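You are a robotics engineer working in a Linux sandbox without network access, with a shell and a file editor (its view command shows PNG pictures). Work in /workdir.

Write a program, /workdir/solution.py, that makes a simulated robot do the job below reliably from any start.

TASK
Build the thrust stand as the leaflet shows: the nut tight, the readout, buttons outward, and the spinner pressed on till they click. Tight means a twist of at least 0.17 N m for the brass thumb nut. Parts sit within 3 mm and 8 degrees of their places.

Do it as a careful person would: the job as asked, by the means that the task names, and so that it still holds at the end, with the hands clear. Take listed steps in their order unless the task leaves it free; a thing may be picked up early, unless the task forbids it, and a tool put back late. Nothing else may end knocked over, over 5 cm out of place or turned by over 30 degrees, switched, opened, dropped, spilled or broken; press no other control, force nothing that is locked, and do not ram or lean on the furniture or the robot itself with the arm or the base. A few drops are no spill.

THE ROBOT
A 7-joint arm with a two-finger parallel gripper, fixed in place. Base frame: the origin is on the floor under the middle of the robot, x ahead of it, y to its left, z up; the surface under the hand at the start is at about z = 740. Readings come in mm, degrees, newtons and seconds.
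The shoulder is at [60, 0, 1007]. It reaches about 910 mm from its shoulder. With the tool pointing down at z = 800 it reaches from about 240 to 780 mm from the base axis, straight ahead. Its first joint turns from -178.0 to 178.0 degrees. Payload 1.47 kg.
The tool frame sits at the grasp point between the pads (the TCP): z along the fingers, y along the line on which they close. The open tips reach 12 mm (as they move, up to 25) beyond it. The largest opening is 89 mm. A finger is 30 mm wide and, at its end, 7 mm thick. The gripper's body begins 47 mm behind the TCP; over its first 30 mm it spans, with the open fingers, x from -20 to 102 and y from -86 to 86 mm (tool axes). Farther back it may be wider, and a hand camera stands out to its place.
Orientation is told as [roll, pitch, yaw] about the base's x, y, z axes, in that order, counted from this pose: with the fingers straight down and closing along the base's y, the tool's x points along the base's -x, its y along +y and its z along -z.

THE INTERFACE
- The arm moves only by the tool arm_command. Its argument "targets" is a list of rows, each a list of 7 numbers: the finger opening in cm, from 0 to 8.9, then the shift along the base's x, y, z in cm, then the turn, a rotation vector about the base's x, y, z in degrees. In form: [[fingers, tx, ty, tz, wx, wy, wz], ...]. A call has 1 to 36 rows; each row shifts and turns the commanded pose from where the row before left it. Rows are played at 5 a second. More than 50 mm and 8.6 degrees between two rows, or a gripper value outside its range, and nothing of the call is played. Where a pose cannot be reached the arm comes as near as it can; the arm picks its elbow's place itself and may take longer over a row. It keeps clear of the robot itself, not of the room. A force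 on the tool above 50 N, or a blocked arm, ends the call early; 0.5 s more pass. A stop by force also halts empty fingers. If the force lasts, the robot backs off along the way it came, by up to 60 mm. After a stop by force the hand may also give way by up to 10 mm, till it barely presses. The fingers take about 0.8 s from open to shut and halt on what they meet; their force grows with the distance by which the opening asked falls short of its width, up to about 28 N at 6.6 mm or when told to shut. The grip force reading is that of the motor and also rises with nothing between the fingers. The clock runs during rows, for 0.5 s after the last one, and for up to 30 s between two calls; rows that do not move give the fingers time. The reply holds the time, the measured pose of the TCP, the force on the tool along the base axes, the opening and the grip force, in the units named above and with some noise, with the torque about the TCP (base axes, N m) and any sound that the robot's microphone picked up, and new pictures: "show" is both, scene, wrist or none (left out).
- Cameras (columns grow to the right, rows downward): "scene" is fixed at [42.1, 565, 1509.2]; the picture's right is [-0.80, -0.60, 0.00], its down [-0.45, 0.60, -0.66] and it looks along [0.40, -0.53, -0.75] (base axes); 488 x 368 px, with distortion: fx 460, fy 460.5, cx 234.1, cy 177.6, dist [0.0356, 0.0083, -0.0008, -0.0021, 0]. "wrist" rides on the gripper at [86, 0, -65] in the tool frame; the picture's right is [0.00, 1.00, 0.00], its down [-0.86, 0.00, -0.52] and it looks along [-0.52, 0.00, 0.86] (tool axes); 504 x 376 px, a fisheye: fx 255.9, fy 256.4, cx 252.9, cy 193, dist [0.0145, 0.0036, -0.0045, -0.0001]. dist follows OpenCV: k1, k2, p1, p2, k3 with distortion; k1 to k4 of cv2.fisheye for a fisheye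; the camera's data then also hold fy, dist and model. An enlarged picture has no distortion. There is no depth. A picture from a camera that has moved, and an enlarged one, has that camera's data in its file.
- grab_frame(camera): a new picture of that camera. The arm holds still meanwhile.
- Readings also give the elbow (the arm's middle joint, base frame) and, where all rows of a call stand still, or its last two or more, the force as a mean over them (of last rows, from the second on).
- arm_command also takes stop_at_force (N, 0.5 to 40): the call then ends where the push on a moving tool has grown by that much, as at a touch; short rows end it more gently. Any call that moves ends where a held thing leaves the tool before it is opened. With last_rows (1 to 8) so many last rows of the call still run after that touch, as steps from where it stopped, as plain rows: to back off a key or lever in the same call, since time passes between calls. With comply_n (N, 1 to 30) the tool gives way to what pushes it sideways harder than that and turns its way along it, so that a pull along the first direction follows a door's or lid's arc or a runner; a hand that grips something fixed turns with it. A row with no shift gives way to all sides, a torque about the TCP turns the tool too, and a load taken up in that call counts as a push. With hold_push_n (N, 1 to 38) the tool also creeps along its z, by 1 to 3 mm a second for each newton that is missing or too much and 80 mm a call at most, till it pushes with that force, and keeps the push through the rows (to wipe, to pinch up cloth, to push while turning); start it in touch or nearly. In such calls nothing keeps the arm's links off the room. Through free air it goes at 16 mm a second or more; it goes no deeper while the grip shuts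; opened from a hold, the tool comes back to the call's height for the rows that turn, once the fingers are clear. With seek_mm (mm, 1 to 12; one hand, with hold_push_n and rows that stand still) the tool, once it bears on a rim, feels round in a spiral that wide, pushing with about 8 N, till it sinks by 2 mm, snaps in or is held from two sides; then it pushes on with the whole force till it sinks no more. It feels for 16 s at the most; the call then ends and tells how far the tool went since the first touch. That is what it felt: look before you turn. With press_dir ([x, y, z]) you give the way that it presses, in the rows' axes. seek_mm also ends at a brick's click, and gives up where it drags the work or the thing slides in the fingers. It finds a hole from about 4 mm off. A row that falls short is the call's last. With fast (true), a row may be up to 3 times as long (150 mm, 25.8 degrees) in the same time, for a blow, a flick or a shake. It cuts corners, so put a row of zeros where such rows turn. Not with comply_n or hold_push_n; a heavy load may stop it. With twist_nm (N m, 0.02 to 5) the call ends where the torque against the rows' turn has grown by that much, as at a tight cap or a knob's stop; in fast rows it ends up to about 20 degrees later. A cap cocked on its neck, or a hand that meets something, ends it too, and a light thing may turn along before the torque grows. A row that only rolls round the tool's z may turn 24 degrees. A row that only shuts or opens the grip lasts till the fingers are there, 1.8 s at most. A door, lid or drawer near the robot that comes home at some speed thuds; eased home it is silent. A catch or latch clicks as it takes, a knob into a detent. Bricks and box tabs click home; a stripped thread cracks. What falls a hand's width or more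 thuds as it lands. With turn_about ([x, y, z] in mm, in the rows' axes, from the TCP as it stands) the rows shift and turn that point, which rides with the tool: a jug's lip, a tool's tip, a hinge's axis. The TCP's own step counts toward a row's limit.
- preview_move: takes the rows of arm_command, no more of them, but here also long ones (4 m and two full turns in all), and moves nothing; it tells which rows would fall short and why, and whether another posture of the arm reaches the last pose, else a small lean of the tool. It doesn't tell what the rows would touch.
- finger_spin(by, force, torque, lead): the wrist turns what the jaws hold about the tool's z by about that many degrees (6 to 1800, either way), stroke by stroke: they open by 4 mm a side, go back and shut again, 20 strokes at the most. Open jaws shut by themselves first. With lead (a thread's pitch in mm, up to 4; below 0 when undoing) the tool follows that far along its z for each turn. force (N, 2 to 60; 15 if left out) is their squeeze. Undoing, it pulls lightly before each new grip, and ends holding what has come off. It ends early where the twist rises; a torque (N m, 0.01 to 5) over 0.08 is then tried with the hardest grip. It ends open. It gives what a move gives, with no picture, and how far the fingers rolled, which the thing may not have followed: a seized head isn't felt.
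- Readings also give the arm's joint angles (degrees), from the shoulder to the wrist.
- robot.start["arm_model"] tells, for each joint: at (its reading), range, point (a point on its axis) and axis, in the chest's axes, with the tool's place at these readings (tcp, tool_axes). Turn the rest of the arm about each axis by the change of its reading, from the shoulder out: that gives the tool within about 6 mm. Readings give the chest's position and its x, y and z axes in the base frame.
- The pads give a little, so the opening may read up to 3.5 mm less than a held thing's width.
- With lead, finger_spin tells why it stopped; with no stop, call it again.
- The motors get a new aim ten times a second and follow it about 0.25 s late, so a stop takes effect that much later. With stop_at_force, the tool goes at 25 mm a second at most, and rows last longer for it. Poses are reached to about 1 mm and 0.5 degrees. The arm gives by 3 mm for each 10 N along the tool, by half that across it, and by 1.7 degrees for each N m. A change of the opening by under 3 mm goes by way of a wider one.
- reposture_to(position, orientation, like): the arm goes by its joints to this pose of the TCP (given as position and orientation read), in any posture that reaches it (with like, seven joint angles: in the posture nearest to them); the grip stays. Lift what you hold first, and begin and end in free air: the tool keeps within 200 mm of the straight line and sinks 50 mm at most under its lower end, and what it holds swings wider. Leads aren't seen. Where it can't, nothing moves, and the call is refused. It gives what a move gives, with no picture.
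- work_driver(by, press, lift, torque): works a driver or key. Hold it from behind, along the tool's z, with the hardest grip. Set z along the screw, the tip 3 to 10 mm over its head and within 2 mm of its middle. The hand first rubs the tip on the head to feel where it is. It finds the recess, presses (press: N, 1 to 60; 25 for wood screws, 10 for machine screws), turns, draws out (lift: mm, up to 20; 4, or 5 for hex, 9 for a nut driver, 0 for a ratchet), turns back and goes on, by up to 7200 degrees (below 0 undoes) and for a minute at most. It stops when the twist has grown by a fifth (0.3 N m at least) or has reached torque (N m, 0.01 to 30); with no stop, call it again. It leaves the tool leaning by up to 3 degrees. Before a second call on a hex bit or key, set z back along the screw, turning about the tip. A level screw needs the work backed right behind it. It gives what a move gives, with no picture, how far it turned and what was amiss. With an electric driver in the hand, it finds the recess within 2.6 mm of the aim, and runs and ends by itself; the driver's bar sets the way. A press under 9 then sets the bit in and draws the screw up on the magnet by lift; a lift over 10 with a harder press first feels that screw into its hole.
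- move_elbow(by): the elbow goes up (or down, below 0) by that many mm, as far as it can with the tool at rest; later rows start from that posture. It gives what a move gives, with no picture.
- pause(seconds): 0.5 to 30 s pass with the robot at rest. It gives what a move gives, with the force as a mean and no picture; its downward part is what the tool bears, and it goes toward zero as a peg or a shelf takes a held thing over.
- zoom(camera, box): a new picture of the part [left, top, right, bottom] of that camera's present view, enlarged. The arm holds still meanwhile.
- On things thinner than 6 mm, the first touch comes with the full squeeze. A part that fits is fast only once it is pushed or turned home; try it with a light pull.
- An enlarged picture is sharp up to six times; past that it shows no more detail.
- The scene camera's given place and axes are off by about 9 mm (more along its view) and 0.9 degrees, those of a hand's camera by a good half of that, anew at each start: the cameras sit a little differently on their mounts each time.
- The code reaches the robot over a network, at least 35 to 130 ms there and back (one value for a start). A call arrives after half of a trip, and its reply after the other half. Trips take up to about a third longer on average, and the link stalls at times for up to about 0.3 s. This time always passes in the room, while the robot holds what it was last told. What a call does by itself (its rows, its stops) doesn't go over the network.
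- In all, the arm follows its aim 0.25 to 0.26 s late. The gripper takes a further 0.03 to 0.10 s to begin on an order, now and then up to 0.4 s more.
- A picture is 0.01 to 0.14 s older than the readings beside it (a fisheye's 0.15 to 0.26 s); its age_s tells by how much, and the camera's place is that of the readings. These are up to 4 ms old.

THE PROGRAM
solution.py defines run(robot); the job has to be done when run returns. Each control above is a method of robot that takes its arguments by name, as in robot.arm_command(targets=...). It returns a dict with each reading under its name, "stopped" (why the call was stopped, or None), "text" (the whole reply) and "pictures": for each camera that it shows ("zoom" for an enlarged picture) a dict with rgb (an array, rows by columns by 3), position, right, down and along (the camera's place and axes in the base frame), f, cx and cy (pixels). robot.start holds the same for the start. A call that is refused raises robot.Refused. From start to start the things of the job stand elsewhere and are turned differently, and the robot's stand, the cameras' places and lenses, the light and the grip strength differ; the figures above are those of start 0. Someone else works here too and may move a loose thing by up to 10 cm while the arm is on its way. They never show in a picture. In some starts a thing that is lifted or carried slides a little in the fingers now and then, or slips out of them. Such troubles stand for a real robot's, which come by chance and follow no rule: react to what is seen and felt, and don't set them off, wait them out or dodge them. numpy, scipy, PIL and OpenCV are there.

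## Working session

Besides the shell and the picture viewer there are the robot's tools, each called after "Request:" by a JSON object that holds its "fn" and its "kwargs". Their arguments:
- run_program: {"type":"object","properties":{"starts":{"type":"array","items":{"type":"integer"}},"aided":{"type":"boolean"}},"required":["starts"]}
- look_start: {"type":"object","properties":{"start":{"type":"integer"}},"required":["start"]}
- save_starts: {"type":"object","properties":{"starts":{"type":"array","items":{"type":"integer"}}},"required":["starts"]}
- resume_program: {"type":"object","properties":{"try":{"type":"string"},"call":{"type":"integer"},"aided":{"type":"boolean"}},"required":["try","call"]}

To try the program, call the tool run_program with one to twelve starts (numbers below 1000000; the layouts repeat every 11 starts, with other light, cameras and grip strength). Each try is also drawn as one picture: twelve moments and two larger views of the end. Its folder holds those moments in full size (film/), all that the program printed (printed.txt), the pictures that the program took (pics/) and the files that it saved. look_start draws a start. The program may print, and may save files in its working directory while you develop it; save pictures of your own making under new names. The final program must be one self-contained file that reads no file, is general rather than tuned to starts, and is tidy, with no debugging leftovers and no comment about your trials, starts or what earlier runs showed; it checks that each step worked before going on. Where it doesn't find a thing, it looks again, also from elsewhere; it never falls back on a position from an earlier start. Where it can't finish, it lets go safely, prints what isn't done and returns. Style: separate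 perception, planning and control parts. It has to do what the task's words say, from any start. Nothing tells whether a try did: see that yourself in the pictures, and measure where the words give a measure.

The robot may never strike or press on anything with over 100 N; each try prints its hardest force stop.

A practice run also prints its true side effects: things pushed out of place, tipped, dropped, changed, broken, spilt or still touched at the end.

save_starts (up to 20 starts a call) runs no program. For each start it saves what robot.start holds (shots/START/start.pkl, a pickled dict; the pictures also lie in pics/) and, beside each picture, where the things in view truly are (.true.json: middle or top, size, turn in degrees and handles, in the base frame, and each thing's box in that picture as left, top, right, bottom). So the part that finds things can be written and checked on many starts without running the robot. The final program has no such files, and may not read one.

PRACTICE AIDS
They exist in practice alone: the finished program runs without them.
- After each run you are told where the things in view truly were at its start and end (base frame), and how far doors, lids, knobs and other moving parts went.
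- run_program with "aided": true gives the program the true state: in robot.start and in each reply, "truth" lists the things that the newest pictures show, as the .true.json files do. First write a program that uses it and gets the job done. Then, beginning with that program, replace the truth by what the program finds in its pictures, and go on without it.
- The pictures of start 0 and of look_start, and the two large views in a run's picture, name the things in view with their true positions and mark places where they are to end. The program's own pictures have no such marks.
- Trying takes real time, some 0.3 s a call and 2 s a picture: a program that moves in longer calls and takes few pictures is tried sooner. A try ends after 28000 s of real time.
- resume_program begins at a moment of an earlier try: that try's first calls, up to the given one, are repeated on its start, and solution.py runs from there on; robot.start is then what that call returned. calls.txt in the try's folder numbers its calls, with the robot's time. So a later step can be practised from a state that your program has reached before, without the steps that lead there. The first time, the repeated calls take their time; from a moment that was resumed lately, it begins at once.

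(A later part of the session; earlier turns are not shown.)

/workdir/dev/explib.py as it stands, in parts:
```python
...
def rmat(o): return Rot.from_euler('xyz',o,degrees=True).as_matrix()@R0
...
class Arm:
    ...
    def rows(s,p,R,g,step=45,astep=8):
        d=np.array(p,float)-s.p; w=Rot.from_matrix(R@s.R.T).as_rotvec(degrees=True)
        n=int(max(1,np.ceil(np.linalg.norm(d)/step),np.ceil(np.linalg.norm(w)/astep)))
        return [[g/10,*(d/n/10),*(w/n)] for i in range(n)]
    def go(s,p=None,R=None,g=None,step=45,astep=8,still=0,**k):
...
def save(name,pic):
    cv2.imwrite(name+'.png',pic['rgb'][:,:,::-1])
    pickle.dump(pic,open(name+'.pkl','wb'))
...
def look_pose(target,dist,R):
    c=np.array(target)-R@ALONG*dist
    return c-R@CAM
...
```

```bash
cd /workdir; cat > dev/tri0.py <<'EOF'
import sys; sys.path.insert(0,'/workdir/dev')
from explib import *
from scipy.optimize import least_squares
np.set_printoptions(precision=2,suppress=True,linewidth=150)
Y=[-20,-90,-180,-270]
def L(n,y): return pickle.load(open(f'/workdir/runs/005_start0/{n}_{y}_z.pkl','rb'))
k=2016/1932
pts={}
def add(name,img,row,uv,k=k):
    pts.setdefault(name,[])
    for i,u in enumerate(uv):
        if u: pts[name].append((L(img,Y[i]),np.array([u[0]*k-504*i,u[1]*k-504*row])))
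add('b pinA','base0',1,[(273,707),(668,693),(1137,775),(1695,792)])
add('b pinB','base0',1,[(22,799),(698,922),(1358,773),(1711,608)])
add('b pad1','base0',1,[(311,530),(537,597),(1091,828),(1789,809)])
add('b pad2','base0',1,[None,(828,957),(1430,650),(1586,513)])
add('b pad3','base0',1,[None,(603,960),(1430,826),(1829,511)])
add('b blk1','base1',2,[(111,1138),(594,1275),(1284,1288),(1766,1128)])
add('b blk2','base1',2,[(379,1056),(595,1001),(1013,1290),(1775,1318)])
add('b blk3','base1',2,[(411,1194),(793,999),(982,1124),(1624,1319)])
add('b blk4','base1',2,[(164,1267),(772,1273),(1275,1123),(1601,1128)])
add('b stud','base1',2,[(362,1286),(719,1188),(1020,1328),(1674,1415)])
add('b dowel','base1',2,[(199,1222),(691,1247),(1209,1237),(1681,1207)])
add('b stop','base2',3,[(225,1700),(701,1700),(1182,1718),(1683,1716)])
add('b c1','base',0,[(32,179),(631,342),(1351,306),(1818,46)])
add('b c2','base',0,[(383,44),(575,45),(1068,308),(1778,336)])
add('b c3','base',0,[(421,270),(862,41),(1014,103),(1588,337)])
add('b c4','base',0,[(147,347),(819,339),(1393,101),(1537,48)])
add('c h1','cell',0,[(380,258),(767,127),(1047,211),(1630,364)])
add('c h2','cell',0,[(289,253),(733,204),(1137,235),(1658,297)])
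add('c k1','cell',0,[(439,210),(735,54),(986,234),(1660,406)])
add('c k2','cell',0,[(430,311),(843,102),(1004,160),(1573,395)])
add('c k3','cell',0,[(24,191),(611,367),None,(1799,76)])
add('c k4','cell',0,[(28,288),(695,405),(1396,265),(1708,52)])
add('c l1','cell',0,[(143,205),(646,296),None,(1747,183)])
add('c l2','cell',0,[(246,208),(680,221),(1164,274),(1713,272)])
add('c l3','cell',0,[(244,293),(758,255),(1191,219),(1633,262)])
add('c l4','cell',0,[(142,289),(724,332),(1289,243),(1668,169)])
add('c peg','cell',0,[(62,258),(652,384),(1335,316),(1752,136)])
add('c d1','cell',0,[None,None,(1218,185),(1623,212)])
add('c d2','cell',0,[None,None,(1270,199),(1641,164)])
add('p peg','post',1,[(227,841),(717,850),(1184,840),(1666,838)])
add('p t1','post',1,[(208,723),(617,795),(1179,879),(1763,812)])
add('p t2','post',1,[(326,792),(730,724),(1089,790),(1657,876)])
add('p t3','post',1,[(248,885),(815,817),(1202,716),(1572,788)])
add('m tip','motor',2,[(226,1327),(718,1319),(1180,1311),(1660,1323)])
add('m d1','motor',2,[(158,1222),(667,1285),(1236,1276),(1711,1194)])
add('m d2','motor',2,[(256,1188),(662,1196),(1134,1279),(1714,1281)])
add('m d3','motor',2,[(293,1272),(767,1193),(1127,1190),(1613,1284)])
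add('m k1','motor',2,[(287,1033),(605,1060),None,None])
add('r red','module',3,[(309,1642),(639,1623),(1078,1773),(1726,1814)])
add('r blk','module',3,[(106,1681),(622,1795),(1269,1792),(1758,1651)])
add('r l1','module',3,[(52,1736),(665,1853),(1345,1759),(1719,1579)])
add('r l2','module',3,[(392,1671),(700,1560),(1012,1724),(1671,1860)])
add('r l3','module',3,[(410,1777),(836,1576),(1020,1614),(1554,1848)])
add('r l4','module',3,[(87,1835),(784,1865),(1366,1652),(1585,1564)])
add('g hub','propeller',0,[(244,261),(751,256),(1251,255),(1747,255)],1)
add('g t1','propeller',0,[(97,341),(799,388),(1447,200),(1686,60)],1)
add('g t2','propeller',0,[(424,144),(686,53),(1072,292),(1795,382)],1)
add('n top','nut',1,[(222,798),(733,791),(1229,788),(1731,795)],1)
names=list(pts)
def cam(pic,x):
    Rc=np.c_[pic['right'],pic['down'],pic['along']]
    return pic['position']+Rc@x[:3], Rc@Rot.from_rotvec(x[3:6]/57.3).as_matrix()
def tri(obs,x):
    A=np.zeros((3,3));b=np.zeros(3);rs=[]
    for pic,u in obs:
        c,R=cam(pic,x); d=R@np.array([(u[0]-pic['cx'])/pic['f'],(u[1]-pic['cy'])/pic['f'],1]); d/=np.linalg.norm(d)
        M=np.eye(3)-np.outer(d,d); A+=M;b+=M@c; rs.append((M,c))
    P=np.linalg.solve(A,b)
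    return P,np.concatenate([M@(P-c) for M,c in rs])
def f(x): return np.r_[np.concatenate([tri(pts[n],x)[1] for n in names]),(tri(pts['b stud'],x)[0][2]-808.7)]
s=least_squares(f,np.zeros(6),loss='soft_l1',f_scale=.2); print(s.x,np.std(s.fun))
fr={'b':([450,139,748],-89),'c':([329,239,748],-110),'p':([348,49,748],127),'m':([356,126,748],-88),'r':([568,170,748],-97),'g':([542,-40,752],-74),'n':([347,376,748],0)}
W={}
for n in names:
    P,r=tri(pts[n],s.x); o,y=fr[n[0]]; W[n]=P
    print(n,Rot.from_euler('z',-y,degrees=True).apply(P-o),round(np.abs(r).max(),2))
ex=(W['c k3']+W['c k4']-W['c k1']-W['c k2']);ex/=np.linalg.norm(ex)
ey=(W['c k2']+W['c k4']-W['c k1']-W['c k3']);ey-=ex*(ex@ey);ey/=np.linalg.norm(ey)
o=(W['c k3']+W['c k4']+W['c k1']+W['c k2'])/4
for n in names:
    if n[0]=='c': print(n,np.array([ex,ey,np.cross(ex,ey)])@(W[n]-o))
EOF
python3 dev/tri0.py
```

```text
[ 5.3   2.44 11.1   0.18 -0.66  1.22] 0.21057673266701693
b pinA [-38.51 -30.91  27.  ] 0.25
b pinB [ -3.13 -31.87  27.26] 0.2
b pad1 [-50.18 -48.39  18.93] 0.47
b pad2 [  9.04 -14.18  18.7 ] 0.27
b pad3 [  7.9  -50.4   18.68] 0.15
b blk1 [-11.92  10.72  28.7 ] 0.16
b blk2 [-50.62  11.97  28.59] 0.45
b blk3 [-49.58  36.89  28.38] 0.18
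b blk4 [-11.01  35.68  28.54] 0.25
b stud [-38.61  23.98  60.69] 0.12
b dowel [-19.92  23.48  37.26] 0.17
b stop [24.15 22.14 28.1 ] 0.18
b c1 [ 80.85 -59.25  16.09] 0.85
b c2 [-84.5  -54.22  16.39] 1.6
b c3 [-80.63  62.78  15.32] 0.84
b c4 [84.63 57.03 15.61] 0.2
c h1 [-30.89   1.23  21.71] 0.31
c h2 [-12.41   0.61  20.13] 0.11
c k1 [-41.81  -8.96  20.44] 0.18
c k2 [-41.08  11.74  25.23] 0.24
c k3 [ 41.74 -11.06  12.61] 0.18
c k4 [42.32  9.15 17.7 ] 0.79
c l1 [17.47 -9.   15.66] 0.35
c l2 [-3.94 -8.53 17.76] 0.55
c l3 [-3.6   8.8  22.28] 0.48
c l4 [17.96  8.56 20.31] 0.29
c peg [32.26 -2.91 25.69] 0.86
c d1 [ 0.91 12.98 12.09] 0.13
c d2 [12.59 12.62 10.83] 0.07
p peg [-0.66 -0.9  69.88] 0.63
p t1 [10.06  9.31 60.54] 0.64
p t2 [  9.51 -11.53  60.73] 0.33
p t3 [-11.56 -11.14  60.29] 0.35
m tip [-0.    1.53 56.18] 0.33
m d1 [ 6.47 -5.4  38.6 ] 0.5
m d2 [-6.81 -5.05 38.6 ] 0.45
m d3 [-6.43  8.21 38.55] 0.46
m k1 [-14.97 -12.89  14.59] 0.04
r red [-14.64  -9.4   21.61] 0.12
r blk [ 12.8  -10.28  21.61] 0.13
r l1 [22.77 -3.68 21.3 ] 0.09
r l2 [-24.2   -2.24  21.21] 0.06
r l3 [-23.49  15.25  21.17] 0.11
r l4 [23.25 13.8  21.22] 0.11
g hub [ 0.17  1.13 10.48] 0.4
g t1 [62.05 -1.    5.46] 0.59
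g t2 [-61.83   2.79   5.87] 0.8
n top [ 0.85  0.02 16.14] 0.08
c h1 [-31.31   0.1   -0.18]
c h2 [-12.76   0.03  -0.04]
c k1 [-41.78 -10.63   0.1 ]
c k2 [-42.08  10.63  -0.1 ]
c k3 [ 42.16 -10.42  -0.1 ]
c k4 [41.7  10.42  0.1 ]
c l1 [17.66 -8.89  0.37]
c l2 [-3.85 -8.99  0.52]
c l3 [-4.41  8.91  0.83]
c l4 [17.24  9.27  0.75]
c peg [31.3   0.09  9.86]
c d1 [ 0.89 10.82 -9.65]
c d2 [12.64 10.74 -9.83]
```

```bash
cd /workdir && cat dev/explib.py > solution.py; cat >> solution.py <<'EOF'
def run(robot):
    a=Arm(robot)
    tr={t['name'].split()[-1]:t for t in robot.start['truth']}
    def view(nm,tag,c,size,yaw,el,dist):
        R=Rot.from_euler('z',yaw,degrees=True).as_matrix()@rmat([0,el,0])
        p=look_pose(c,dist,R)
        r=a.go(p,R,show='wrist' if tag==0 else 'none',still=2) if False else a.go(p,R,still=2,step=30)
        print(nm,tag,r['position'],r['orientation'],r['joint angles'])
        h=max(size*0.6/dist*256,40)
        z=robot.zoom(camera='wrist',box=[int(253-h),int(193-h),int(253+h),int(193+h)])['pictures']['zoom']
        save(f'{nm}_{tag}',z)
    a.go([470,140,980],rmat([0,0,-20]))
    b=np.array([450,139,765.])
    for i,(yaw,el,d) in enumerate([(-20,25,260),(-40,-15,240),(-90,30,330),(-90,-15,230),(-135,10,230),(-180,30,260),(-180,-15,250),(-225,10,330),(-270,30,230),(-270,-15,260)]):
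        view('base',i,b,170,yaw,el,d)
    b=np.array([450,158,775.])
    for i,(yaw,el,d) in enumerate([(-270,-20,210),(-200,-20,210),(-180,30,200),(-90,-20,210),(-30,-20,210)]):
        view('base',10+i,b,90,yaw,el,d)
    for j,(yaw,el) in enumerate([(-30,28),(-60,-22),(-130,-25),(-200,25),(-280,-22)]):
      a.go([470,140,980],rmat([0,0,yaw]))
      for nm in ['module','nut','cell','motor','post','cap','propeller']:
        t=tr[nm]
        a.go(a.p+[0,0,40])
        view(nm,j,np.array(t['centre']),max(t['size']),yaw,el,230)
EOF
```

```text
(no output)
```

Request:
{"fn": "run_program", "kwargs": {"starts": [0], "aided": true}}

```text
start 0: the program ran to its end; ended at 163 s after 141 calls; force stops 0; side effects: none; picture: runs/007_start0/film.png
truly, at the start (base frame, mm): thrust stand base middle [450.0, 139.0, 778.0], turned -89.0 degrees; load cell middle [329.0, 239.0, 761.0], turned -110.0 degrees; motor post middle [348.0, 49.0, 783.0], turned 127.0 degrees; test motor middle [356.0, 126.0, 776.0], turned -88.0 degrees; green test propeller middle [542.0, -40.0, 757.0], turned -74.0 degrees; brass thumb nut middle [347.0, 376.0, 755.0], turned -140.0 degrees; spinner cap middle [480.0, -99.0, 760.0], turned 123.0 degrees; readout module middle [568.0, 170.0, 758.0], turned -97.0 degrees; grey work board middle [480.0, 139.0, 749.0], turned -89.0 degrees; thrust stand leaflet middle [763.0, 102.0, 873.0], turned -93.0 degrees
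truly, at the end (base frame, mm): thrust stand base middle [450.0, 139.0, 778.0], turned -89.0 degrees; load cell middle [329.0, 239.0, 761.0], turned -110.0 degrees; motor post middle [348.0, 49.0, 783.0], turned 127.0 degrees; test motor middle [356.0, 126.0, 776.0], turned -88.0 degrees; green test propeller middle [542.0, -40.0, 757.0], turned -74.0 degrees; brass thumb nut middle [347.0, 376.0, 755.0], turned -140.0 degrees; spinner cap middle [480.0, -99.0, 760.0], turned 123.0 degrees; readout module middle [568.0, 170.0, 758.0], turned -97.0 degrees; folded orange t-shirt middle [453.0, -315.0, 771.0], turned -89.0 degrees; folded orange t-shirt middle [462.0, -322.0, 750.0], turned -91.0 degrees; grey work board middle [480.0, 139.0, 749.0], turned -89.0 degrees; thrust stand leaflet middle [763.0, 102.0, 873.0], turned -93.0 degrees; orange club t-shirt middle [779.0, -290.0, 775.0]
l 1 [286.6, 306.3, 870.8] [0.1, -21.9, -59.8] [50.6, -0.1, 12.5, 133.7, -21.1, 60.4, -44.3]
motor 1 [315.5, 196.6, 885.1] [0.0, -21.9, -59.8] [47.3, -16.4, 2.8, 148.7, -23.6, 57.7, -55.9]
post 1 [307.2, 118.5, 894.0] [0.0, -21.9, -59.8] [43.3, -31.8, -2.1, 159.5, -26.4, 59.7, -63.6]
cap 1 [441.8, -29.3, 871.2] [0.0, -21.9, -59.8] [27.7, -14.3, -24.9, 150.7, -42.1, 39.6, -84.8]
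propeller 1 [501.6, 28.6, 868.7] [0.0, -21.9, -59.8] [32.2, -0.4, -21.4, 137.7, -33.4, 40.0, -83.9]
module 2 [621.3, 236.6, 863.5] [-0.1, -25.2, -130.1] [31.9, 62.9, -14.4, 37.1, 1.7, 103.5, -27.2]
nut 2 [402.9, 444.2, 861.9] [0.0, -25.1, -129.9] [62.5, 48.0, -17.9, 64.3, 12.1, 94.7, -4.5]
cell 2 [384.8, 305.6, 866.9] [0.0, -25.1, -129.9] [64.9, 23.4, -23.3, 103.8, 5.4, 79.5, -11.0]
motor 2 [409.5, 193.0, 883.6] [0.0, -25.0, -129.9] [60.8, 13.0, -29.5, 115.9, -1.8, 76.5, -18.7]
post 2 [402.6, 115.5, 889.8] [0.0, -25.1, -129.9] [56.6, 3.7, -32.0, 125.5, -9.0, 74.3, -21.6]
cap 2 [532.5, -32.8, 866.0] [0.0, -25.0, -129.9] [39.9, 25.8, -40.6, 107.6, -2.7, 68.8, -48.9]
propeller 2 [596.7, 26.7, 865.2] [0.0, -25.1, -129.9] [36.8, 39.3, -36.5, 86.7, 4.3, 78.1, -48.1]
module 3 [542.1, 179.4, 892.0] [0.0, 24.7, 159.9] [61.7, 6.0, -37.7, 130.8, -28.2, 29.5, 67.7]
nut 3 [322.1, 385.0, 888.6] [0.1, 25.1, 160.0] [78.3, 4.6, -13.1, 127.9, -32.0, 50.2, 106.6]
cell 3 [302.7, 249.9, 893.5] [0.1, 25.1, 160.0] [78.2, -21.6, -19.5, 152.6, -42.2, 51.6, 107.7]
motor 3 [333.4, 135.9, 908.9] [0.1, 25.0, 160.1] [66.9, -44.2, -27.5, 163.7, -51.5, 57.4, 93.9]
post 3 [322.7, 59.9, 915.4] [0.1, 25.0, 160.1] [57.0, -65.8, -31.0, 171.4, -55.3, 67.5, 81.2]
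cap 3 [453.9, -89.2, 895.0] [0.2, 25.0, 160.2] [58.3, -54.1, -69.0, 152.3, -79.0, 53.4, 62.2]
propeller 3 [519.7, -28.1, 892.4] [0.1, 25.0, 160.1] [80.8, -41.9, -78.6, 141.1, -76.6, 49.0, 71.9]
module 4 [553.4, 93.7, 864.4] [0.2, -22.1, 80.0] [111.4, -41.9, -102.4, 123.6, -28.6, 43.4, 123.6]
nut 4 [331.5, 297.4, 865.4] [0.1, -22.0, 80.0] [103.2, -25.0, -65.3, 155.0, -22.0, 20.6, 156.3]
cell 4 [313.9, 160.7, 872.4] [0.1, -22.1, 80.0] [68.1, -52.5, -57.2, 168.0, -37.0, 40.0, 147.5]
motor 4 [341.1, 48.3, 887.9] [0.0, -22.1, 80.0] [54.4, -64.2, -63.2, 161.8, -39.6, 57.9, 130.2]
post 4 [336.6, -27.5, 894.1] [0.0, -22.1, 80.0] [46.0, -69.7, -65.8, 157.1, -40.8, 68.3, 119.5]
cap 4 [466.3, -174.7, 868.3] [0.0, -22.1, 80.0] [71.6, -63.7, -89.3, 121.9, -45.0, 70.1, 104.7]
propeller 4 [527.7, -116.8, 867.4] [0.0, -22.1, 80.0] [85.9, -62.5, -92.9, 116.7, -45.0, 66.1, 111.8]
```

```bash
mkdir -p /workdir/src && cd /workdir/src && cat > a_head.py <<'EOF'
"""Builds the thrust stand of the leaflet with one arm and its wrist camera.

The file has four parts: models (the shapes of the kit, the room and the hand), perception (fits those
shapes to pictures), planning (grips, set-downs and clear ways) and control (motions, fitting, checks).
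Lengths are in mm, angles in degrees and forces in N; a pose is a 4 x 4 matrix in the base frame.
"""
from dataclasses import dataclass, field
from itertools import product

import cv2
import numpy as np
from scipy.spatial.transform import Rotation

# ======================================================================================================
# Geometry
# ======================================================================================================

X, Y, Z = np.eye(3)
TOOL_DOWN = np.diag([-1.0, 1.0, -1.0])


def unit(v):
    v = np.asarray(v, float)
    return v / (np.linalg.norm(v, axis=-1, keepdims=True) + 1e-12)


def turn(vector):
    """The rotation matrix of a rotation vector in degrees."""
    return Rotation.from_rotvec(np.radians(vector)).as_matrix()


def turn_of(matrix):
    """The rotation vector, in degrees, of a rotation matrix."""
    return Rotation.from_matrix(matrix).as_rotvec(degrees=True)


def pose(rotation=np.eye(3), origin=(0, 0, 0)):
    result = np.eye(4)
    result[:3, :3], result[:3, 3] = rotation, origin
    return result


def inverse(frame):
    return pose(frame[:3, :3].T, -frame[:3, :3].T @ frame[:3, 3])


def apply(frame, points):
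    return np.asarray(points, float) @ frame[:3, :3].T + frame[:3, 3]


def shifted(frame, offset):
    return pose(frame[:3, :3], frame[:3, 3] + offset)


def nudged(frame, step, pivot=(0, 0, 0)):
    """The frame after a shift step[:3] and a turn step[3:] about a pivot, all in its own axes."""
    rotation = turn(step[3:])
    return frame @ pose(rotation, step[:3] + pivot - rotation @ pivot)


def angle_between(a, b):
    return float(np.degrees(np.arccos(np.clip(unit(a) @ unit(b), -1, 1))))


def aligning(a, b):
    """The smallest rotation that takes direction a to direction b."""
    axis = np.cross(a, b)
    if np.linalg.norm(axis) < 1e-9:
        axis = np.cross(a, X if abs(unit(a)[0]) < 0.9 else Y)
    return turn(unit(axis) * angle_between(a, b))


def heading(vector):
    return float(np.degrees(np.arctan2(vector[1], vector[0])))


def wrapped(angle):
    return (angle + 180.0) % 360.0 - 180.0


def facing(angle):
    return np.array([np.cos(np.radians(angle)), np.sin(np.radians(angle)), 0.0])


EOF
cat > b_shape.py <<'EOF'
# ======================================================================================================
# Models
# ======================================================================================================

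COLOURS = ("yellow", "orange", "red", "green", "blue", "black", "light")


def rectangle(x, y, length, width):
    return np.array([x, y]) + np.array([[1, -1], [1, 1], [-1, 1], [-1, -1]]) * [length / 2, width / 2]


def circle(x, y, radius, count=16):
    angles = np.arange(count) * 2 * np.pi / count
    return np.array([x, y]) + radius * np.c_[np.cos(angles), np.sin(angles)]


def lifted(outline, z):
    return np.c_[outline, np.full(len(outline), z)]


class Shape:
    """A rigid thing as convex solids, with samples of its edges, curved faces and colours."""

    def __init__(self, spacing):
        self.spacing = spacing
        self.solids, self.edges, self.curved, self.patches = [], [], [], []

    def _spread(self, a, b, spacing):
        count = max(1, int(round(np.linalg.norm(b - a) / spacing)))
        return a + (b - a) * ((np.arange(count) + 0.5) / count)[:, None]

    def edge(self, a, b, normal, other_normal):
        a, b = np.asarray(a, float), np.asarray(b, float)
        for point in self._spread(a, b, self.spacing):
            self.edges.append(np.r_[point, unit(b - a), normal, other_normal])

    def mark(self, outline, normal, colour=None, both_sides=False):
        """A closed outline drawn on a flat face."""
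        normal = unit(normal)
        for a, b in zip(outline, np.roll(outline, -1, 0)):
            self.edge(a, b, normal, -normal if both_sides else normal)
        if colour:
            middle = outline.mean(0)
            spots = middle + 0.45 * (outline[::max(1, len(outline) // 4)] - middle)
            self.paint(spots, normal, colour)
            if both_sides:
                self.paint(spots, -normal, colour)

    def paint(self, points, normal, colour):
        for point in np.atleast_2d(points):
            self.patches.append(np.r_[point, normal, COLOURS.index(colour)])

    def box(self, x, y, length, width, low, high, colour=None, corner=0.0):
        """An upright box whose upright edges are rounded by corner."""
        corners = rectangle(x, y, length - 2 * corner, width - 2 * corner)
        normals = [X, Y, -X, -Y]
        for index, normal in enumerate(normals):
            ends = [np.r_[corners[(index + k) % 4], 0] + corner * normal for k in (0, 1)]
            self.edge(ends[0] + low * Z, ends[1] + low * Z, normal, -Z)
            self.edge(ends[0] + high * Z, ends[1] + high * Z, normal, Z)
            pivot = np.r_[corners[(index + 1) % 4], 0]
            if corner < 1.5:
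                following = normals[(index + 1) % 4]
                at = pivot + 0.8 * corner * (normal + following)
                self.edge(at + low * Z, at + high * Z, normal, following)
            else:
                for angle in np.arange(3, 90, 6) + 90 * index:
                    self._curved_line(pivot + corner * facing(angle) + low * Z, (high - low) * Z, facing(angle))
            if colour:
                for along, up in product((0.15, 0.85), (0.3, 0.7)):
                    spot = ends[0] + along * (ends[1] - ends[0]) + (low + up * (high - low)) * Z
                    self.paint(spot, normal, colour)
        middle = np.array([x, y, (low + high) / 2])
        halves = np.array([length, width, high - low]) / 2
        planes = [np.r_[side * axis, side * axis @ middle + axis @ halves] for axis in (X, Y, Z) for side in (1, -1)]
        for index in range(4 if corner >= 1.5 else 0):
            normal = facing(45 + 90 * index)
            planes.append(np.r_[normal, normal[:2] @ corners[(index + 1) % 4] + corner])
        self.solids.append(np.array(planes))

    def _curved_line(self, start, run, normal):
        for point in self._spread(start, start + run, self.spacing):
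            self.curved.append(np.r_[point, normal])

    def lathe(self, x, y, profile, colour=None, rims=(0, -1)):
        """A convex solid of revolution; profile lists (radius, height) upward, rims its visible rings."""
        axis = np.array([x, y, 0.0])
        profile = np.array(profile, float)
        steps = np.diff(profile, axis=0)
        slopes = unit(np.c_[steps[:, 1], -steps[:, 0]])
        planes = [np.r_[Z, profile[-1, 1]], np.r_[-Z, -profile[0, 1]]]
        for (radius, z), step, slope in zip(profile, steps, slopes):
            for angle in range(0, 360, 6):
                out = facing(angle)
                start, normal = axis + radius * out + z * Z, slope[0] * out + slope[1] * Z
                run = step[0] * out + step[1] * Z
                self._curved_line(start, run, normal)
                if angle % 30 == 0:
                    planes.append(np.r_[normal, normal @ start])
                    if colour and np.linalg.norm(step) > 3:
                        self.paint(start + run / 2, normal, colour)
        self.solids.append(np.array(planes))
        beside = np.r_[[[0, -1]], slopes, [[0, 1]]]
        for index in np.array(rims, int) % len(profile):
            radius, z = profile[index]
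            count = max(8, int(round(2 * np.pi * radius / self.spacing)))
            for angle in np.arange(count) * 360 / count:
                out = facing(angle)
                normals = [n[0] * out + n[1] * Z for n in beside[index:index + 2]]
                self.edges.append(np.r_[axis + radius * out + z * Z, facing(angle + 90), normals[0], normals[1]])

    def done(self):
        self.edges = np.array(self.edges).reshape(-1, 12)
        self.curved = np.array(self.curved).reshape(-1, 6)
        self.patches = np.array(self.patches).reshape(-1, 7)
        self.points = np.r_[self.edges[:, :3], self.curved[::5, :3]]
        self.low, self.high = self.points.min(0), self.points.max(0)
        self.middle = (self.low + self.high) / 2
        self.radius = float(np.linalg.norm(self.points - self.middle, axis=1).max())
        return self

    def hides(self, eye, points):
        """Which points lie behind this shape as seen from eye, all in the shape's frame."""
        hidden = np.zeros(len(points), bool)
        rays = points - eye
        for planes in self.solids:
            room = planes[:, 3] - 0.3 - planes[:, :3] @ eye
            rate = rays @ planes[:, :3].T
            reach = room / np.where(np.abs(rate) < 1e-9, 1e-9, rate)
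            enter = np.where(rate < 0, reach, 0).max(1)
            leave = np.where(rate >= 0, reach, 1).min(1)
            hidden |= enter < np.minimum(leave, 1)
        return hidden

    def outline(self, eye):
        """Points and directions of the edges and silhouettes that show from eye."""
        edges, curved = self.edges, self.curved
        sight = unit(eye - edges[:, :3])
        edges = edges[np.maximum((sight * edges[:, 6:9]).sum(1), (sight * edges[:, 9:12]).sum(1)) > 0.1]
        sight = unit(eye - curved[:, :3])
        rim = np.abs((sight * curved[:, 3:6]).sum(1)) < 0.055
        points = np.r_[edges[:, :3], curved[rim, :3]]
        tangents = np.r_[edges[:, 3:6], unit(np.cross(curved[rim, 3:6], sight[rim]))]
        shown = ~self.hides(eye, points)
        return points[shown], tangents[shown]

    def colours(self, eye):
        """Points and colour numbers of the patches that show from eye."""
        patches = self.patches[(unit(eye - self.patches[:, :3]) * self.patches[:, 3:6]).sum(1) > 0.3]
        patches = patches[~self.hides(eye, patches[:, :3])]
        return patches[:, :3], patches[:, 6].astype(int)


EOF
cat > ../dev/pshapes.py <<'EOF'
# parametric shapes for measuring
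def P_base(d):
    s=Shape(2.0)
    s.box(0,0,170,120,0,d['h'],'blue',corner=3)
    s.box(d['px'],d['py'],d['pl'],d['pw'],d['h'],d['ph'],'black')
    s.box(d['bx'],d['by'],d['bl'],d['bw'],d['h'],d['bh'],corner=1)
    for x in (d['p1'],d['p2']): s.lathe(x,d['piny'],[(d['pr'],d['ph']),(d['pr'],d['pt']-1.5),(d['pr2'],d['pt'])],rims=(-1,))
    s.lathe(d['sx'],d['sy'],[(d['sr'],d['bh']),(d['sr'],d['st']-1),(d['sr2'],d['st'])])
    s.lathe(d['dx'],d['sy'],[(d['dr'],d['bh']),(d['dr'],d['dt']-1.5),(d['dr2'],d['dt'])],rims=(-1,))
    s.lathe(d['ox'],d['sy'],[(d['or'],d['h']+5),(d['or'],d['ot'])],rims=(-1,))
    return s.done()
D_base=dict(h=15,px=-21,py=-32,pl=60,pw=37,ph=18,bx=-31,by=23,bl=40,bw=26,bh=28,p1=-39,p2=-3,piny=-32,pr=2,pr2=1.2,pt=27,sx=-39,sy=23,sr=3,sr2=2.2,st=61,dx=-20,dr=2,dr2=1.2,dt=37,ox=25,ot=27.5,**{'or':4})
def P_cell(d):
    s=Shape(1.5)
    s.box(0,0,d['l'],d['w'],0,d['h'],corner=0.5)
    s.box(d['gx'],0,d['gw'],d['gw'],d['h'],d['gh'])
    s.mark(lifted(circle(d['h1'],0,d['r1']),d['h']),Z); s.mark(lifted(circle(d['h2'],0,d['r2'],10),d['h']),Z)
    s.mark(lifted(rectangle(d['lx'],0,d['ll'],d['lw']),d['lh']),Z)
    for side in (1,-1):
        for x in (d['d1'],d['d2']):
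            c=circle(x,d['dz'],d['dr']); s.mark(np.c_[c[:,0],np.full(16,side*d['w']/2),c[:,1]],side*Y,'black')
    return s.done()
D_cell=dict(l=86,w=22,h=21.5,gx=32,gw=10,gh=31,h1=-32,r1=3.2,h2=-13,r2=2.1,lx=7,ll=22,lw=18.5,lh=22,d1=1,d2=13,dz=11,dr=5.5)
def P_post(d):
    s=Shape(1.5)
    s.box(0,0,d['w'],d['w'],0,d['h'],'red',corner=0.5)
    s.box(0,0,d['gw'],d['gw'],d['h'],d['gh'])
    return s.done()
D_post=dict(w=22,h=60.5,gw=10,gh=70)
def P_motor(d):
    s=Shape(1.5)
    s.box(0,0,d['w'],d['w'],0,d['h'],'black')
    s.lathe(0,0,[(d['r'],d['z0']),(d['r'],d['z1']),(d['r'],d['z2']),(d['rt'],d['z3'])],rims=(1,-1))
    s.lathe(0,0,[(d['sr'],d['z3']),(d['sr'],d['st']-1.2),(d['sr2'],d['st'])],rims=(-1,))
    for a in (45,135,225,315):
        c=facing(a)*d['dd']; s.mark(lifted(circle(c[0],c[1],d['dr'],10),d['z3']),Z)
    return s.done()
D_motor=dict(w=30,h=14,r=14,z0=18,z1=33,z2=36,rt=13,z3=38,sr=2.5,sr2=1.6,st=56,dd=9.5,dr=2.3)
def P_module(d):
    s=Shape(1.5)
    s.box(0,0,d['l'],d['w'],0,d['h'],'yellow',corner=3)
    s.mark(lifted(rectangle(0,d['ly'],d['ll'],d['lw']),d['lh']),Z,'light')
    for x,c in ((-d['bx'],'red'),(d['bx'],'black')): s.mark(lifted(circle(x,d['by'],d['br']),d['bh']),Z,c)
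    return s.done()
D_module=dict(l=60,w=38,h=20,ly=5.5,ll=48,lw=18,lh=20.3,bx=14,by=-10,br=3.5,bh=20.6)
def P_nut(d):
    s=Shape(1.5)
    s.lathe(0,0,[(d['r'],0),(d['r'],d['h'])],'yellow',rims=(0,))
    s.mark(lifted(circle(0,0,d['rt'],48),d['h']),Z); s.mark(lifted(circle(0,0,d['rh']),d['h']),Z)
    return s.done()
D_nut=dict(r=12,h=15,rt=11.5,rh=3.2)
def P_cap(d):
    s=Shape(1.5)
    s.lathe(0,0,[(d['r0'],0),(d['r0'],d['z0']),(d['r1'],12),(d['r2'],15),(d['r3'],18),(d['r4'],21),(d['r5'],23.5),(1.5,d['h'])],'light',rims=(0,1))
    return s.done()
D_cap=dict(r0=10,z0=8,r1=9.8,r2=9.2,r3=8,r4=6.2,r5=3.8,h=25)
def P_propeller(d):
    s=Shape(2.0)
    s.lathe(0,0,[(d['r'],0),(d['r'],d['h'])],'green')
    s.mark(lifted(circle(0,0,d['rh']),d['h']),Z)
    xs=[7,15,25,35,45,55,63]
    for side in (1,-1):
        for sgn,k in ((1,'a'),(-1,'b')):
            line=np.array([[x,d[f'{k}{x}'],d['zc']+d['tw']*d[f'{k}{x}']] for x in xs])*[side,side,1]
            for a,b in zip(line,line[1:]): s.edge(a,b,Z,-Z)
    return s.done()
D_propeller=dict(r=7,h=10,rh=2.6,zc=5,tw=0.3,**{f'a{x}':w for x,w in zip([7,15,25,35,45,55,63],[3,5.5,8,8.5,7.5,5,2])},**{f'b{x}':-w for x,w in zip([7,15,25,35,45,55,63],[3,5.5,8,8.5,7.5,5,2])})
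EOF
cat > ../dev/measure.py <<'EOF'
import sys,pickle,glob
for f in ['src/a_head.py','src/b_shape.py','dev/pshapes.py']: exec(open('/workdir/'+f).read())
np.set_printoptions(precision=2,suppress=True,linewidth=150)
class V:
    def __init__(s,f):
        p=pickle.load(open(f,'rb')); s.name=f; s.f,s.c=p['f'],np.array([p['cx'],p['cy']]); s.rgb=p['rgb']
        Rc=Rotation.from_matrix(np.c_[p['right'],p['down'],p['along']]).as_matrix()
        s.given=pose(Rc,p['position']); s.bl={}
    def blur(s,k):
        if k not in s.bl: s.bl[k]=cv2.GaussianBlur(s.rgb.astype(np.float32),(0,0),k)
        return s.bl[k]
    def proj(s,C,P):
        q=apply(inverse(C),P); return q[:,:2]/q[:,2:]*s.f+s.c,q[:,2]
def match(v,C,T,shape,reach):
    eye=apply(inverse(T),C[:3,3])
    pts,tan=shape.outline(eye)
    u,z=v.proj(C,apply(T,pts)); u2,_=v.proj(C,apply(T,pts+0.1*tan)); t=unit(u2-u); n=np.c_[-t[:,1],t[:,0]]
    ok=(u>6).all(1)&(u<497).all(1); pts,u,z,t,n=pts[ok],u[ok],z[ok],t[ok],n[ok]
    step=max(0.6,reach*v.f/np.median(z)/10); o=np.arange(-12,13)*step
    im=v.blur(round(max(0.6,step*.7),1)); prof=0
    for k in (-1.5,0,1.5):
        q=(u[:,None]+k*step*t[:,None]+o[None,:,None]*n[:,None]).astype(np.float32)
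        prof=prof+cv2.remap(im,q[...,0],q[...,1],cv2.INTER_LINEAR,borderMode=cv2.BORDER_REPLICATE)/3
    g=np.linalg.norm(prof[:,2:]-prof[:,:-2],axis=2); o=o[1:-1]
    pk=(g[:,1:-1]>=g[:,2:])&(g[:,1:-1]>g[:,:-2]); sc=np.sqrt(g[:,1:-1])*pk*np.exp(-.5*(o[1:-1]/step/6)**2)
    j=sc.argmax(1)+1; i=np.arange(len(j)); a,b,c=g[i,j-1],g[i,j],g[i,j+1]
    off=o[j]+step*.5*(a-c)/np.minimum(a-2*b+c,-1e-6); w=np.clip((b-4)/20,0,1)*(sc.max(1)>0)
    return pts,u+off[:,None]*n,n,w,z/v.f
def fit(views,P,D,T,he,free_he,free,reaches,flat=True,hold={}):
    D=dict(D); keys=list(free)
    for reach in reaches:
        shape=P(D); allp=np.r_[shape.edges[:,:3],shape.curved[:,:3]]
        dP=[]
        for k in keys:
            s2=P({**D,k:D[k]+1e-5}); a2=np.r_[s2.edges[:,:3],s2.curved[:,:3]]
            dP.append((a2-allp)/1e-5 if len(a2)==len(allp) else allp*0)
        from scipy.spatial import cKDTree; kd=cKDTree(allp)
        J=[];r=[];W=[]
        for v in views:
            C=v.given@he; pts,tg,n,w,mm=match(v,C,T,shape,reach); idx=kd.query(pts)[1]
            def res(C,T,p): return ((v.proj(C,apply(T,p))[0]-tg)*n).sum(1)*mm
            r0=res(C,T,pts); cols=[]
            for e in np.eye(6)*1e-3: cols.append((res(C,nudged(T,e),pts)-r0)/1e-3)
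            for e in np.eye(6)*1e-3: cols.append((res(nudged(C,e),T,pts)-r0)/1e-3*free_he)
            for d in dP: cols.append((res(C,T,pts+d[idx]*1e-3)-r0)/1e-3)
            J.append(np.array(cols).T); r.append(r0); W.append(w)
        J,r,W=np.vstack(J),np.concatenate(r),np.concatenate(W); x=np.zeros(J.shape[1])
        for it in range(6):
            e=r+J@x; w=W/(1+(e/(reach*(0.5 if it<2 else .2)))**2)**2
            x=-np.linalg.solve(J.T@(J*w[:,None])+np.eye(len(x))*.3,J.T@(w*r))
        T=nudged(T,x[:6]); he=nudged(he,x[6:12])
        for k,dx in zip(keys,x[12:]): D[k]+=dx
    e=r+J@x
    return T,he,D,(np.median(np.abs(e[W>.5])),np.mean((np.abs(e)<.3)&(W>.3)))
def draw(v,C,T,shape):
    im=v.rgb[:,:,::-1].copy(); pts,_=shape.outline(apply(inverse(T),C[:3,3]))
    for u in v.proj(C,apply(T,pts))[0]: cv2.circle(im,(int(u[0]*16),int(u[1]*16)),16,(255,0,255),-1,cv2.LINE_AA,4)
    return im
def show(T): return np.r_[T[:3,3],Rotation.from_matrix(T[:3,:3]).as_euler('xyz',degrees=True)]
if __name__=='__main__':
    vs=[V(f'/workdir/runs/007_start0/base_{i}.pkl') for i in range(15)]
    T=pose(turn(Z*-89),[450,139,748]); he=pose(np.eye(3),[3,2,3])
    T,he,D,q=fit(vs,P_base,D_base,T,he,1,[],[8,8,6,4,3,2])
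    print(show(T),show(he),q)
    T,he,D,q=fit(vs,P_base,D,T,he,1,list(D),[3,2,1.5,1.5,1,1,1])
    print(show(T),show(he),q,{k:round(float(x),2) for k,x in D.items()})
    pickle.dump((T,he,D),open('/workdir/dev/cal0.pkl','wb'))
    s=P_base(D); cv2.imwrite('/tmp/a.png',np.vstack([np.hstack([draw(v,v.given@he,T,s) for v in vv]) for vv in (vs[3:6],vs[10:13])]))
EOF
cd ..; time python3 dev/measure.py
```

```text
[450.86 139.26 747.56   0.44  -0.74 -89.29] [3.42 1.11 6.72 0.03 0.02 0.43] (np.float64(0.39910033347793766), np.float64(0.38570774163994503))
[451.16 138.92 747.56  -0.09  -0.21 -89.5 ] [2.87 1.4  6.23 0.11 0.16 0.17] (np.float64(0.15245257944760904), np.float64(0.6637775370169736)) {'h': 15.42, 'px': -20.2, 'py': -34.15, 'pl': 59.94, 'pw': 37.0, 'ph': 18.0, 'bx': -32.18, 'by': 22.14, 'bl': 39.9, 'bw': 25.84, 'bh': 28.0, 'p1': -38.35, 'p2': -1.89, 'piny': -34.51, 'pr': 1.15, 'pr2': 1.21, 'pt': 27.04, 'sx': -40.23, 'sy': 22.2, 'sr': 2.98, 'sr2': 2.1, 'st': 61.6, 'dx': -21.08, 'dr': 2.02, 'dr2': 1.19, 'dt': 37.47, 'ox': 23.18, 'ot': 28.05, 'or': 4.56}
real	0m39.553s
user	0m39.817s
sys	0m0.604s
```

View /tmp/a.png

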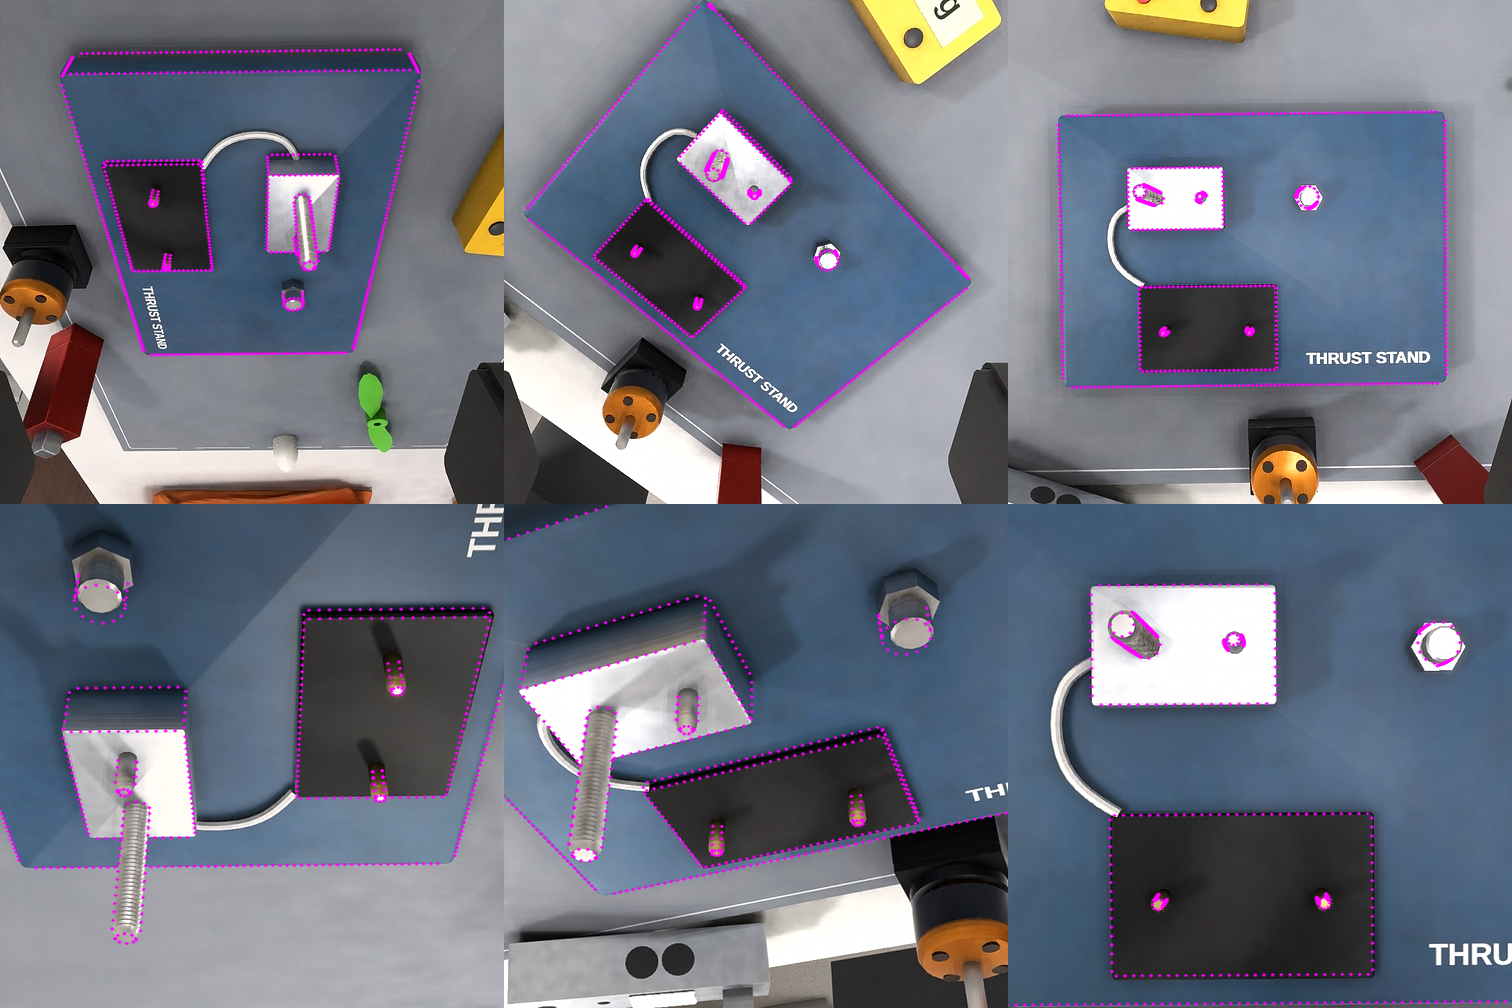

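```bash
cd /workdir; sed -i 's/Shape(2.0)/Shape(2.0137)/; s/Shape(1.5)/Shape(1.5137)/' dev/pshapes.py; cat > dev/measure2.py <<'EOF'
import sys; sys.path.insert(0,'/workdir/dev')
from measure import *
T,he,D=pickle.load(open('/workdir/dev/cal0.pkl','rb'))
vs=[V(f'/workdir/runs/007_start0/base_{i}.pkl') for i in range(15)]+[V(f'/workdir/runs/005_start0/base{i}_{y}_z.pkl') for i in (0,1,2) for y in (-20,-90,-180,-270)]
D=dict(h=15,px=-20,py=-34,pl=60,pw=36.5,ph=17.5,bx=-32,by=22,bl=40,bw=26,bh=28,p1=-38,p2=-2,piny=-34,pr=2,pr2=1.2,pt=26.5,sx=-40,sy=22,sr=3,sr2=2.2,st=61,dx=-21,dr=2,dr2=1.2,dt=37,ox=24,ot=27.5,**{'or':3.8})
T,he,D,q=fit(vs,P_base,D,T,he,1,list(D),[1.5,1.5,1,1,1,.8,.8,.8,.8])
print(show(T),show(he),q,{k:round(float(x),2) for k,x in D.items()})
pickle.dump((T,he,D),open('/workdir/dev/cal1.pkl','wb'))
s=P_base(D); rows=[np.hstack([draw(v,v.given@he,T,s) for v in vs[10:14]])]
init={'cell':pose(turn(Z*-110)@turn([13.5,5.5,0]),[329,239,747]),'post':pose(turn(Z*127),[348,49,748]),'motor':pose(turn(Z*-88),[356,126,748]),'module':pose(turn(Z*-97),[568,170,748]),'nut':pose(origin=[347,376,748]),'cap':pose(origin=[480,-99,748]),'propeller':pose(turn(Z*-74),[542,-40,752])}
init['cell'][:3,3]=np.array([329,239,761])-init['cell'][:3,2]*15.5
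out={}
for nm,T0 in init.items():
    vs=[V(f'/workdir/runs/007_start0/{nm}_{i}.pkl') for i in range(5)]+[V(f'/workdir/runs/005_start0/{nm}_{y}_z.pkl') for y in (-20,-90,-180,-270)]
    P,D=globals()['P_'+nm],globals()['D_'+nm]
    T1,_,_,q=fit(vs,P,D,shifted(T0,T[:3,3]-[450,139,748]),he,0,[],[3,3,2,1.5,1])
    T1,_,D,q=fit(vs,P,D,T1,he,0,list(D),[1.5,1.5,1,1,.8,.8])
    print(nm,show(T1),np.round(q,2),{k:round(float(x),2) for k,x in D.items()})
    out[nm]=(T1,D); s=P(D); rows.append(np.hstack([draw(v,v.given@he,T1,s) for v in vs[:3]+vs[4:5]]))
pickle.dump(out,open('/workdir/dev/parts0.pkl','wb'))
cv2.imwrite('/tmp/a.png',np.vstack(rows[:4]));cv2.imwrite('/tmp/b.png',np.vstack(rows[4:]))
EOF
time python3 dev/measure2.py
```

```text
[451.17 138.92 747.57  -0.09  -0.22 -89.43] [2.7  1.39 6.22 0.11 0.19 0.1 ] (np.float64(0.13368122395581755), np.float64(0.7057232987832357)) {'h': 15.39, 'px': -20.12, 'py': -34.26, 'pl': 60.69, 'pw': 38.28, 'ph': 17.37, 'bx': -32.21, 'by': 22.19, 'bl': 39.9, 'bw': 25.83, 'bh': 27.98, 'p1': -38.36, 'p2': -1.91, 'piny': -34.5, 'pr': 1.14, 'pr2': 1.2, 'pt': 26.93, 'sx': -40.34, 'sy': 22.27, 'sr': 2.97, 'sr2': 2.15, 'st': 61.52, 'dx': -21.14, 'dr': 2.02, 'dr2': 1.18, 'dt': 36.85, 'ox': 24.24, 'ot': 27.39, 'or': 4.02}
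cell [ 333.91  238.64  746.08   13.23    5.07 -110.29] [0.1  0.86] {'l': 86.7, 'w': 22.17, 'h': 20.15, 'gx': 32.25, 'gw': 10.01, 'gh': 30.26, 'h1': -32.26, 'r1': 3.31, 'h2': -13.09, 'r2': 2.37, 'lx': 6.88, 'll': 21.8, 'lw': 19.14, 'lh': 20.97, 'd1': 0.9, 'd2': 13.02, 'dz': 10.01, 'dr': 5.6}
post [349.06  48.9  747.56   0.14   0.05 126.81] [0.11 0.81] {'w': 21.98, 'h': 60.37, 'gw': 10.08, 'gh': 69.35}
motor [357.36 126.2  747.91  -0.1   -0.01 -88.17] [0.12 0.74] {'w': 30.24, 'h': 13.79, 'r': 14.12, 'z0': 18.1, 'z1': 32.02, 'z2': 33.72, 'rt': 12.95, 'z3': 36.85, 'sr': 2.53, 'sr2': 1.61, 'st': 56.22, 'dd': 9.64, 'dr': 2.39}
module [568.84 170.45 747.72  -0.2   -0.07 -97.41] [0.09 0.87] {'l': 60.63, 'w': 38.49, 'h': 19.98, 'ly': 4.98, 'll': 48.29, 'lw': 18.03, 'lh': 20.44, 'bx': 14.14, 'by': -11.05, 'br': 3.97, 'bh': 20.51}
nut [347.69 375.77 749.15  -0.46   0.31   0.16] [0.11 0.8 ] {'r': 11.61, 'h': 13.64, 'rt': 11.65, 'rh': 3.23}
cap [480.79 -98.44 748.4    0.77   0.05  -0.14] [0.12 0.87] {'r0': 10.25, 'z0': 6.82, 'r1': 9.87, 'r2': 9.17, 'r3': 7.69, 'r4': 5.56, 'r5': 3.94, 'h': 24.29}
propeller [543.05 -39.82 751.74  -0.03  -0.02 -74.38] [0.16 0.73] {'r': 7.45, 'h': 9.77, 'rh': 2.78, 'zc': 5.04, 'tw': 0.35, 'a7': 3.51, 'a15': 5.39, 'a25': 7.71, 'a35': 8.37, 'a45': 7.78, 'a55': 5.91, 'a63': 2.38, 'b7': -3.79, 'b15': -5.32, 'b25': -7.75, 'b35': -8.36, 'b45': -7.85, 'b55': -6.08, 'b63': -2.53}
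real	1m15.307s
user	1m17.502s
sys	0m0.583s
```

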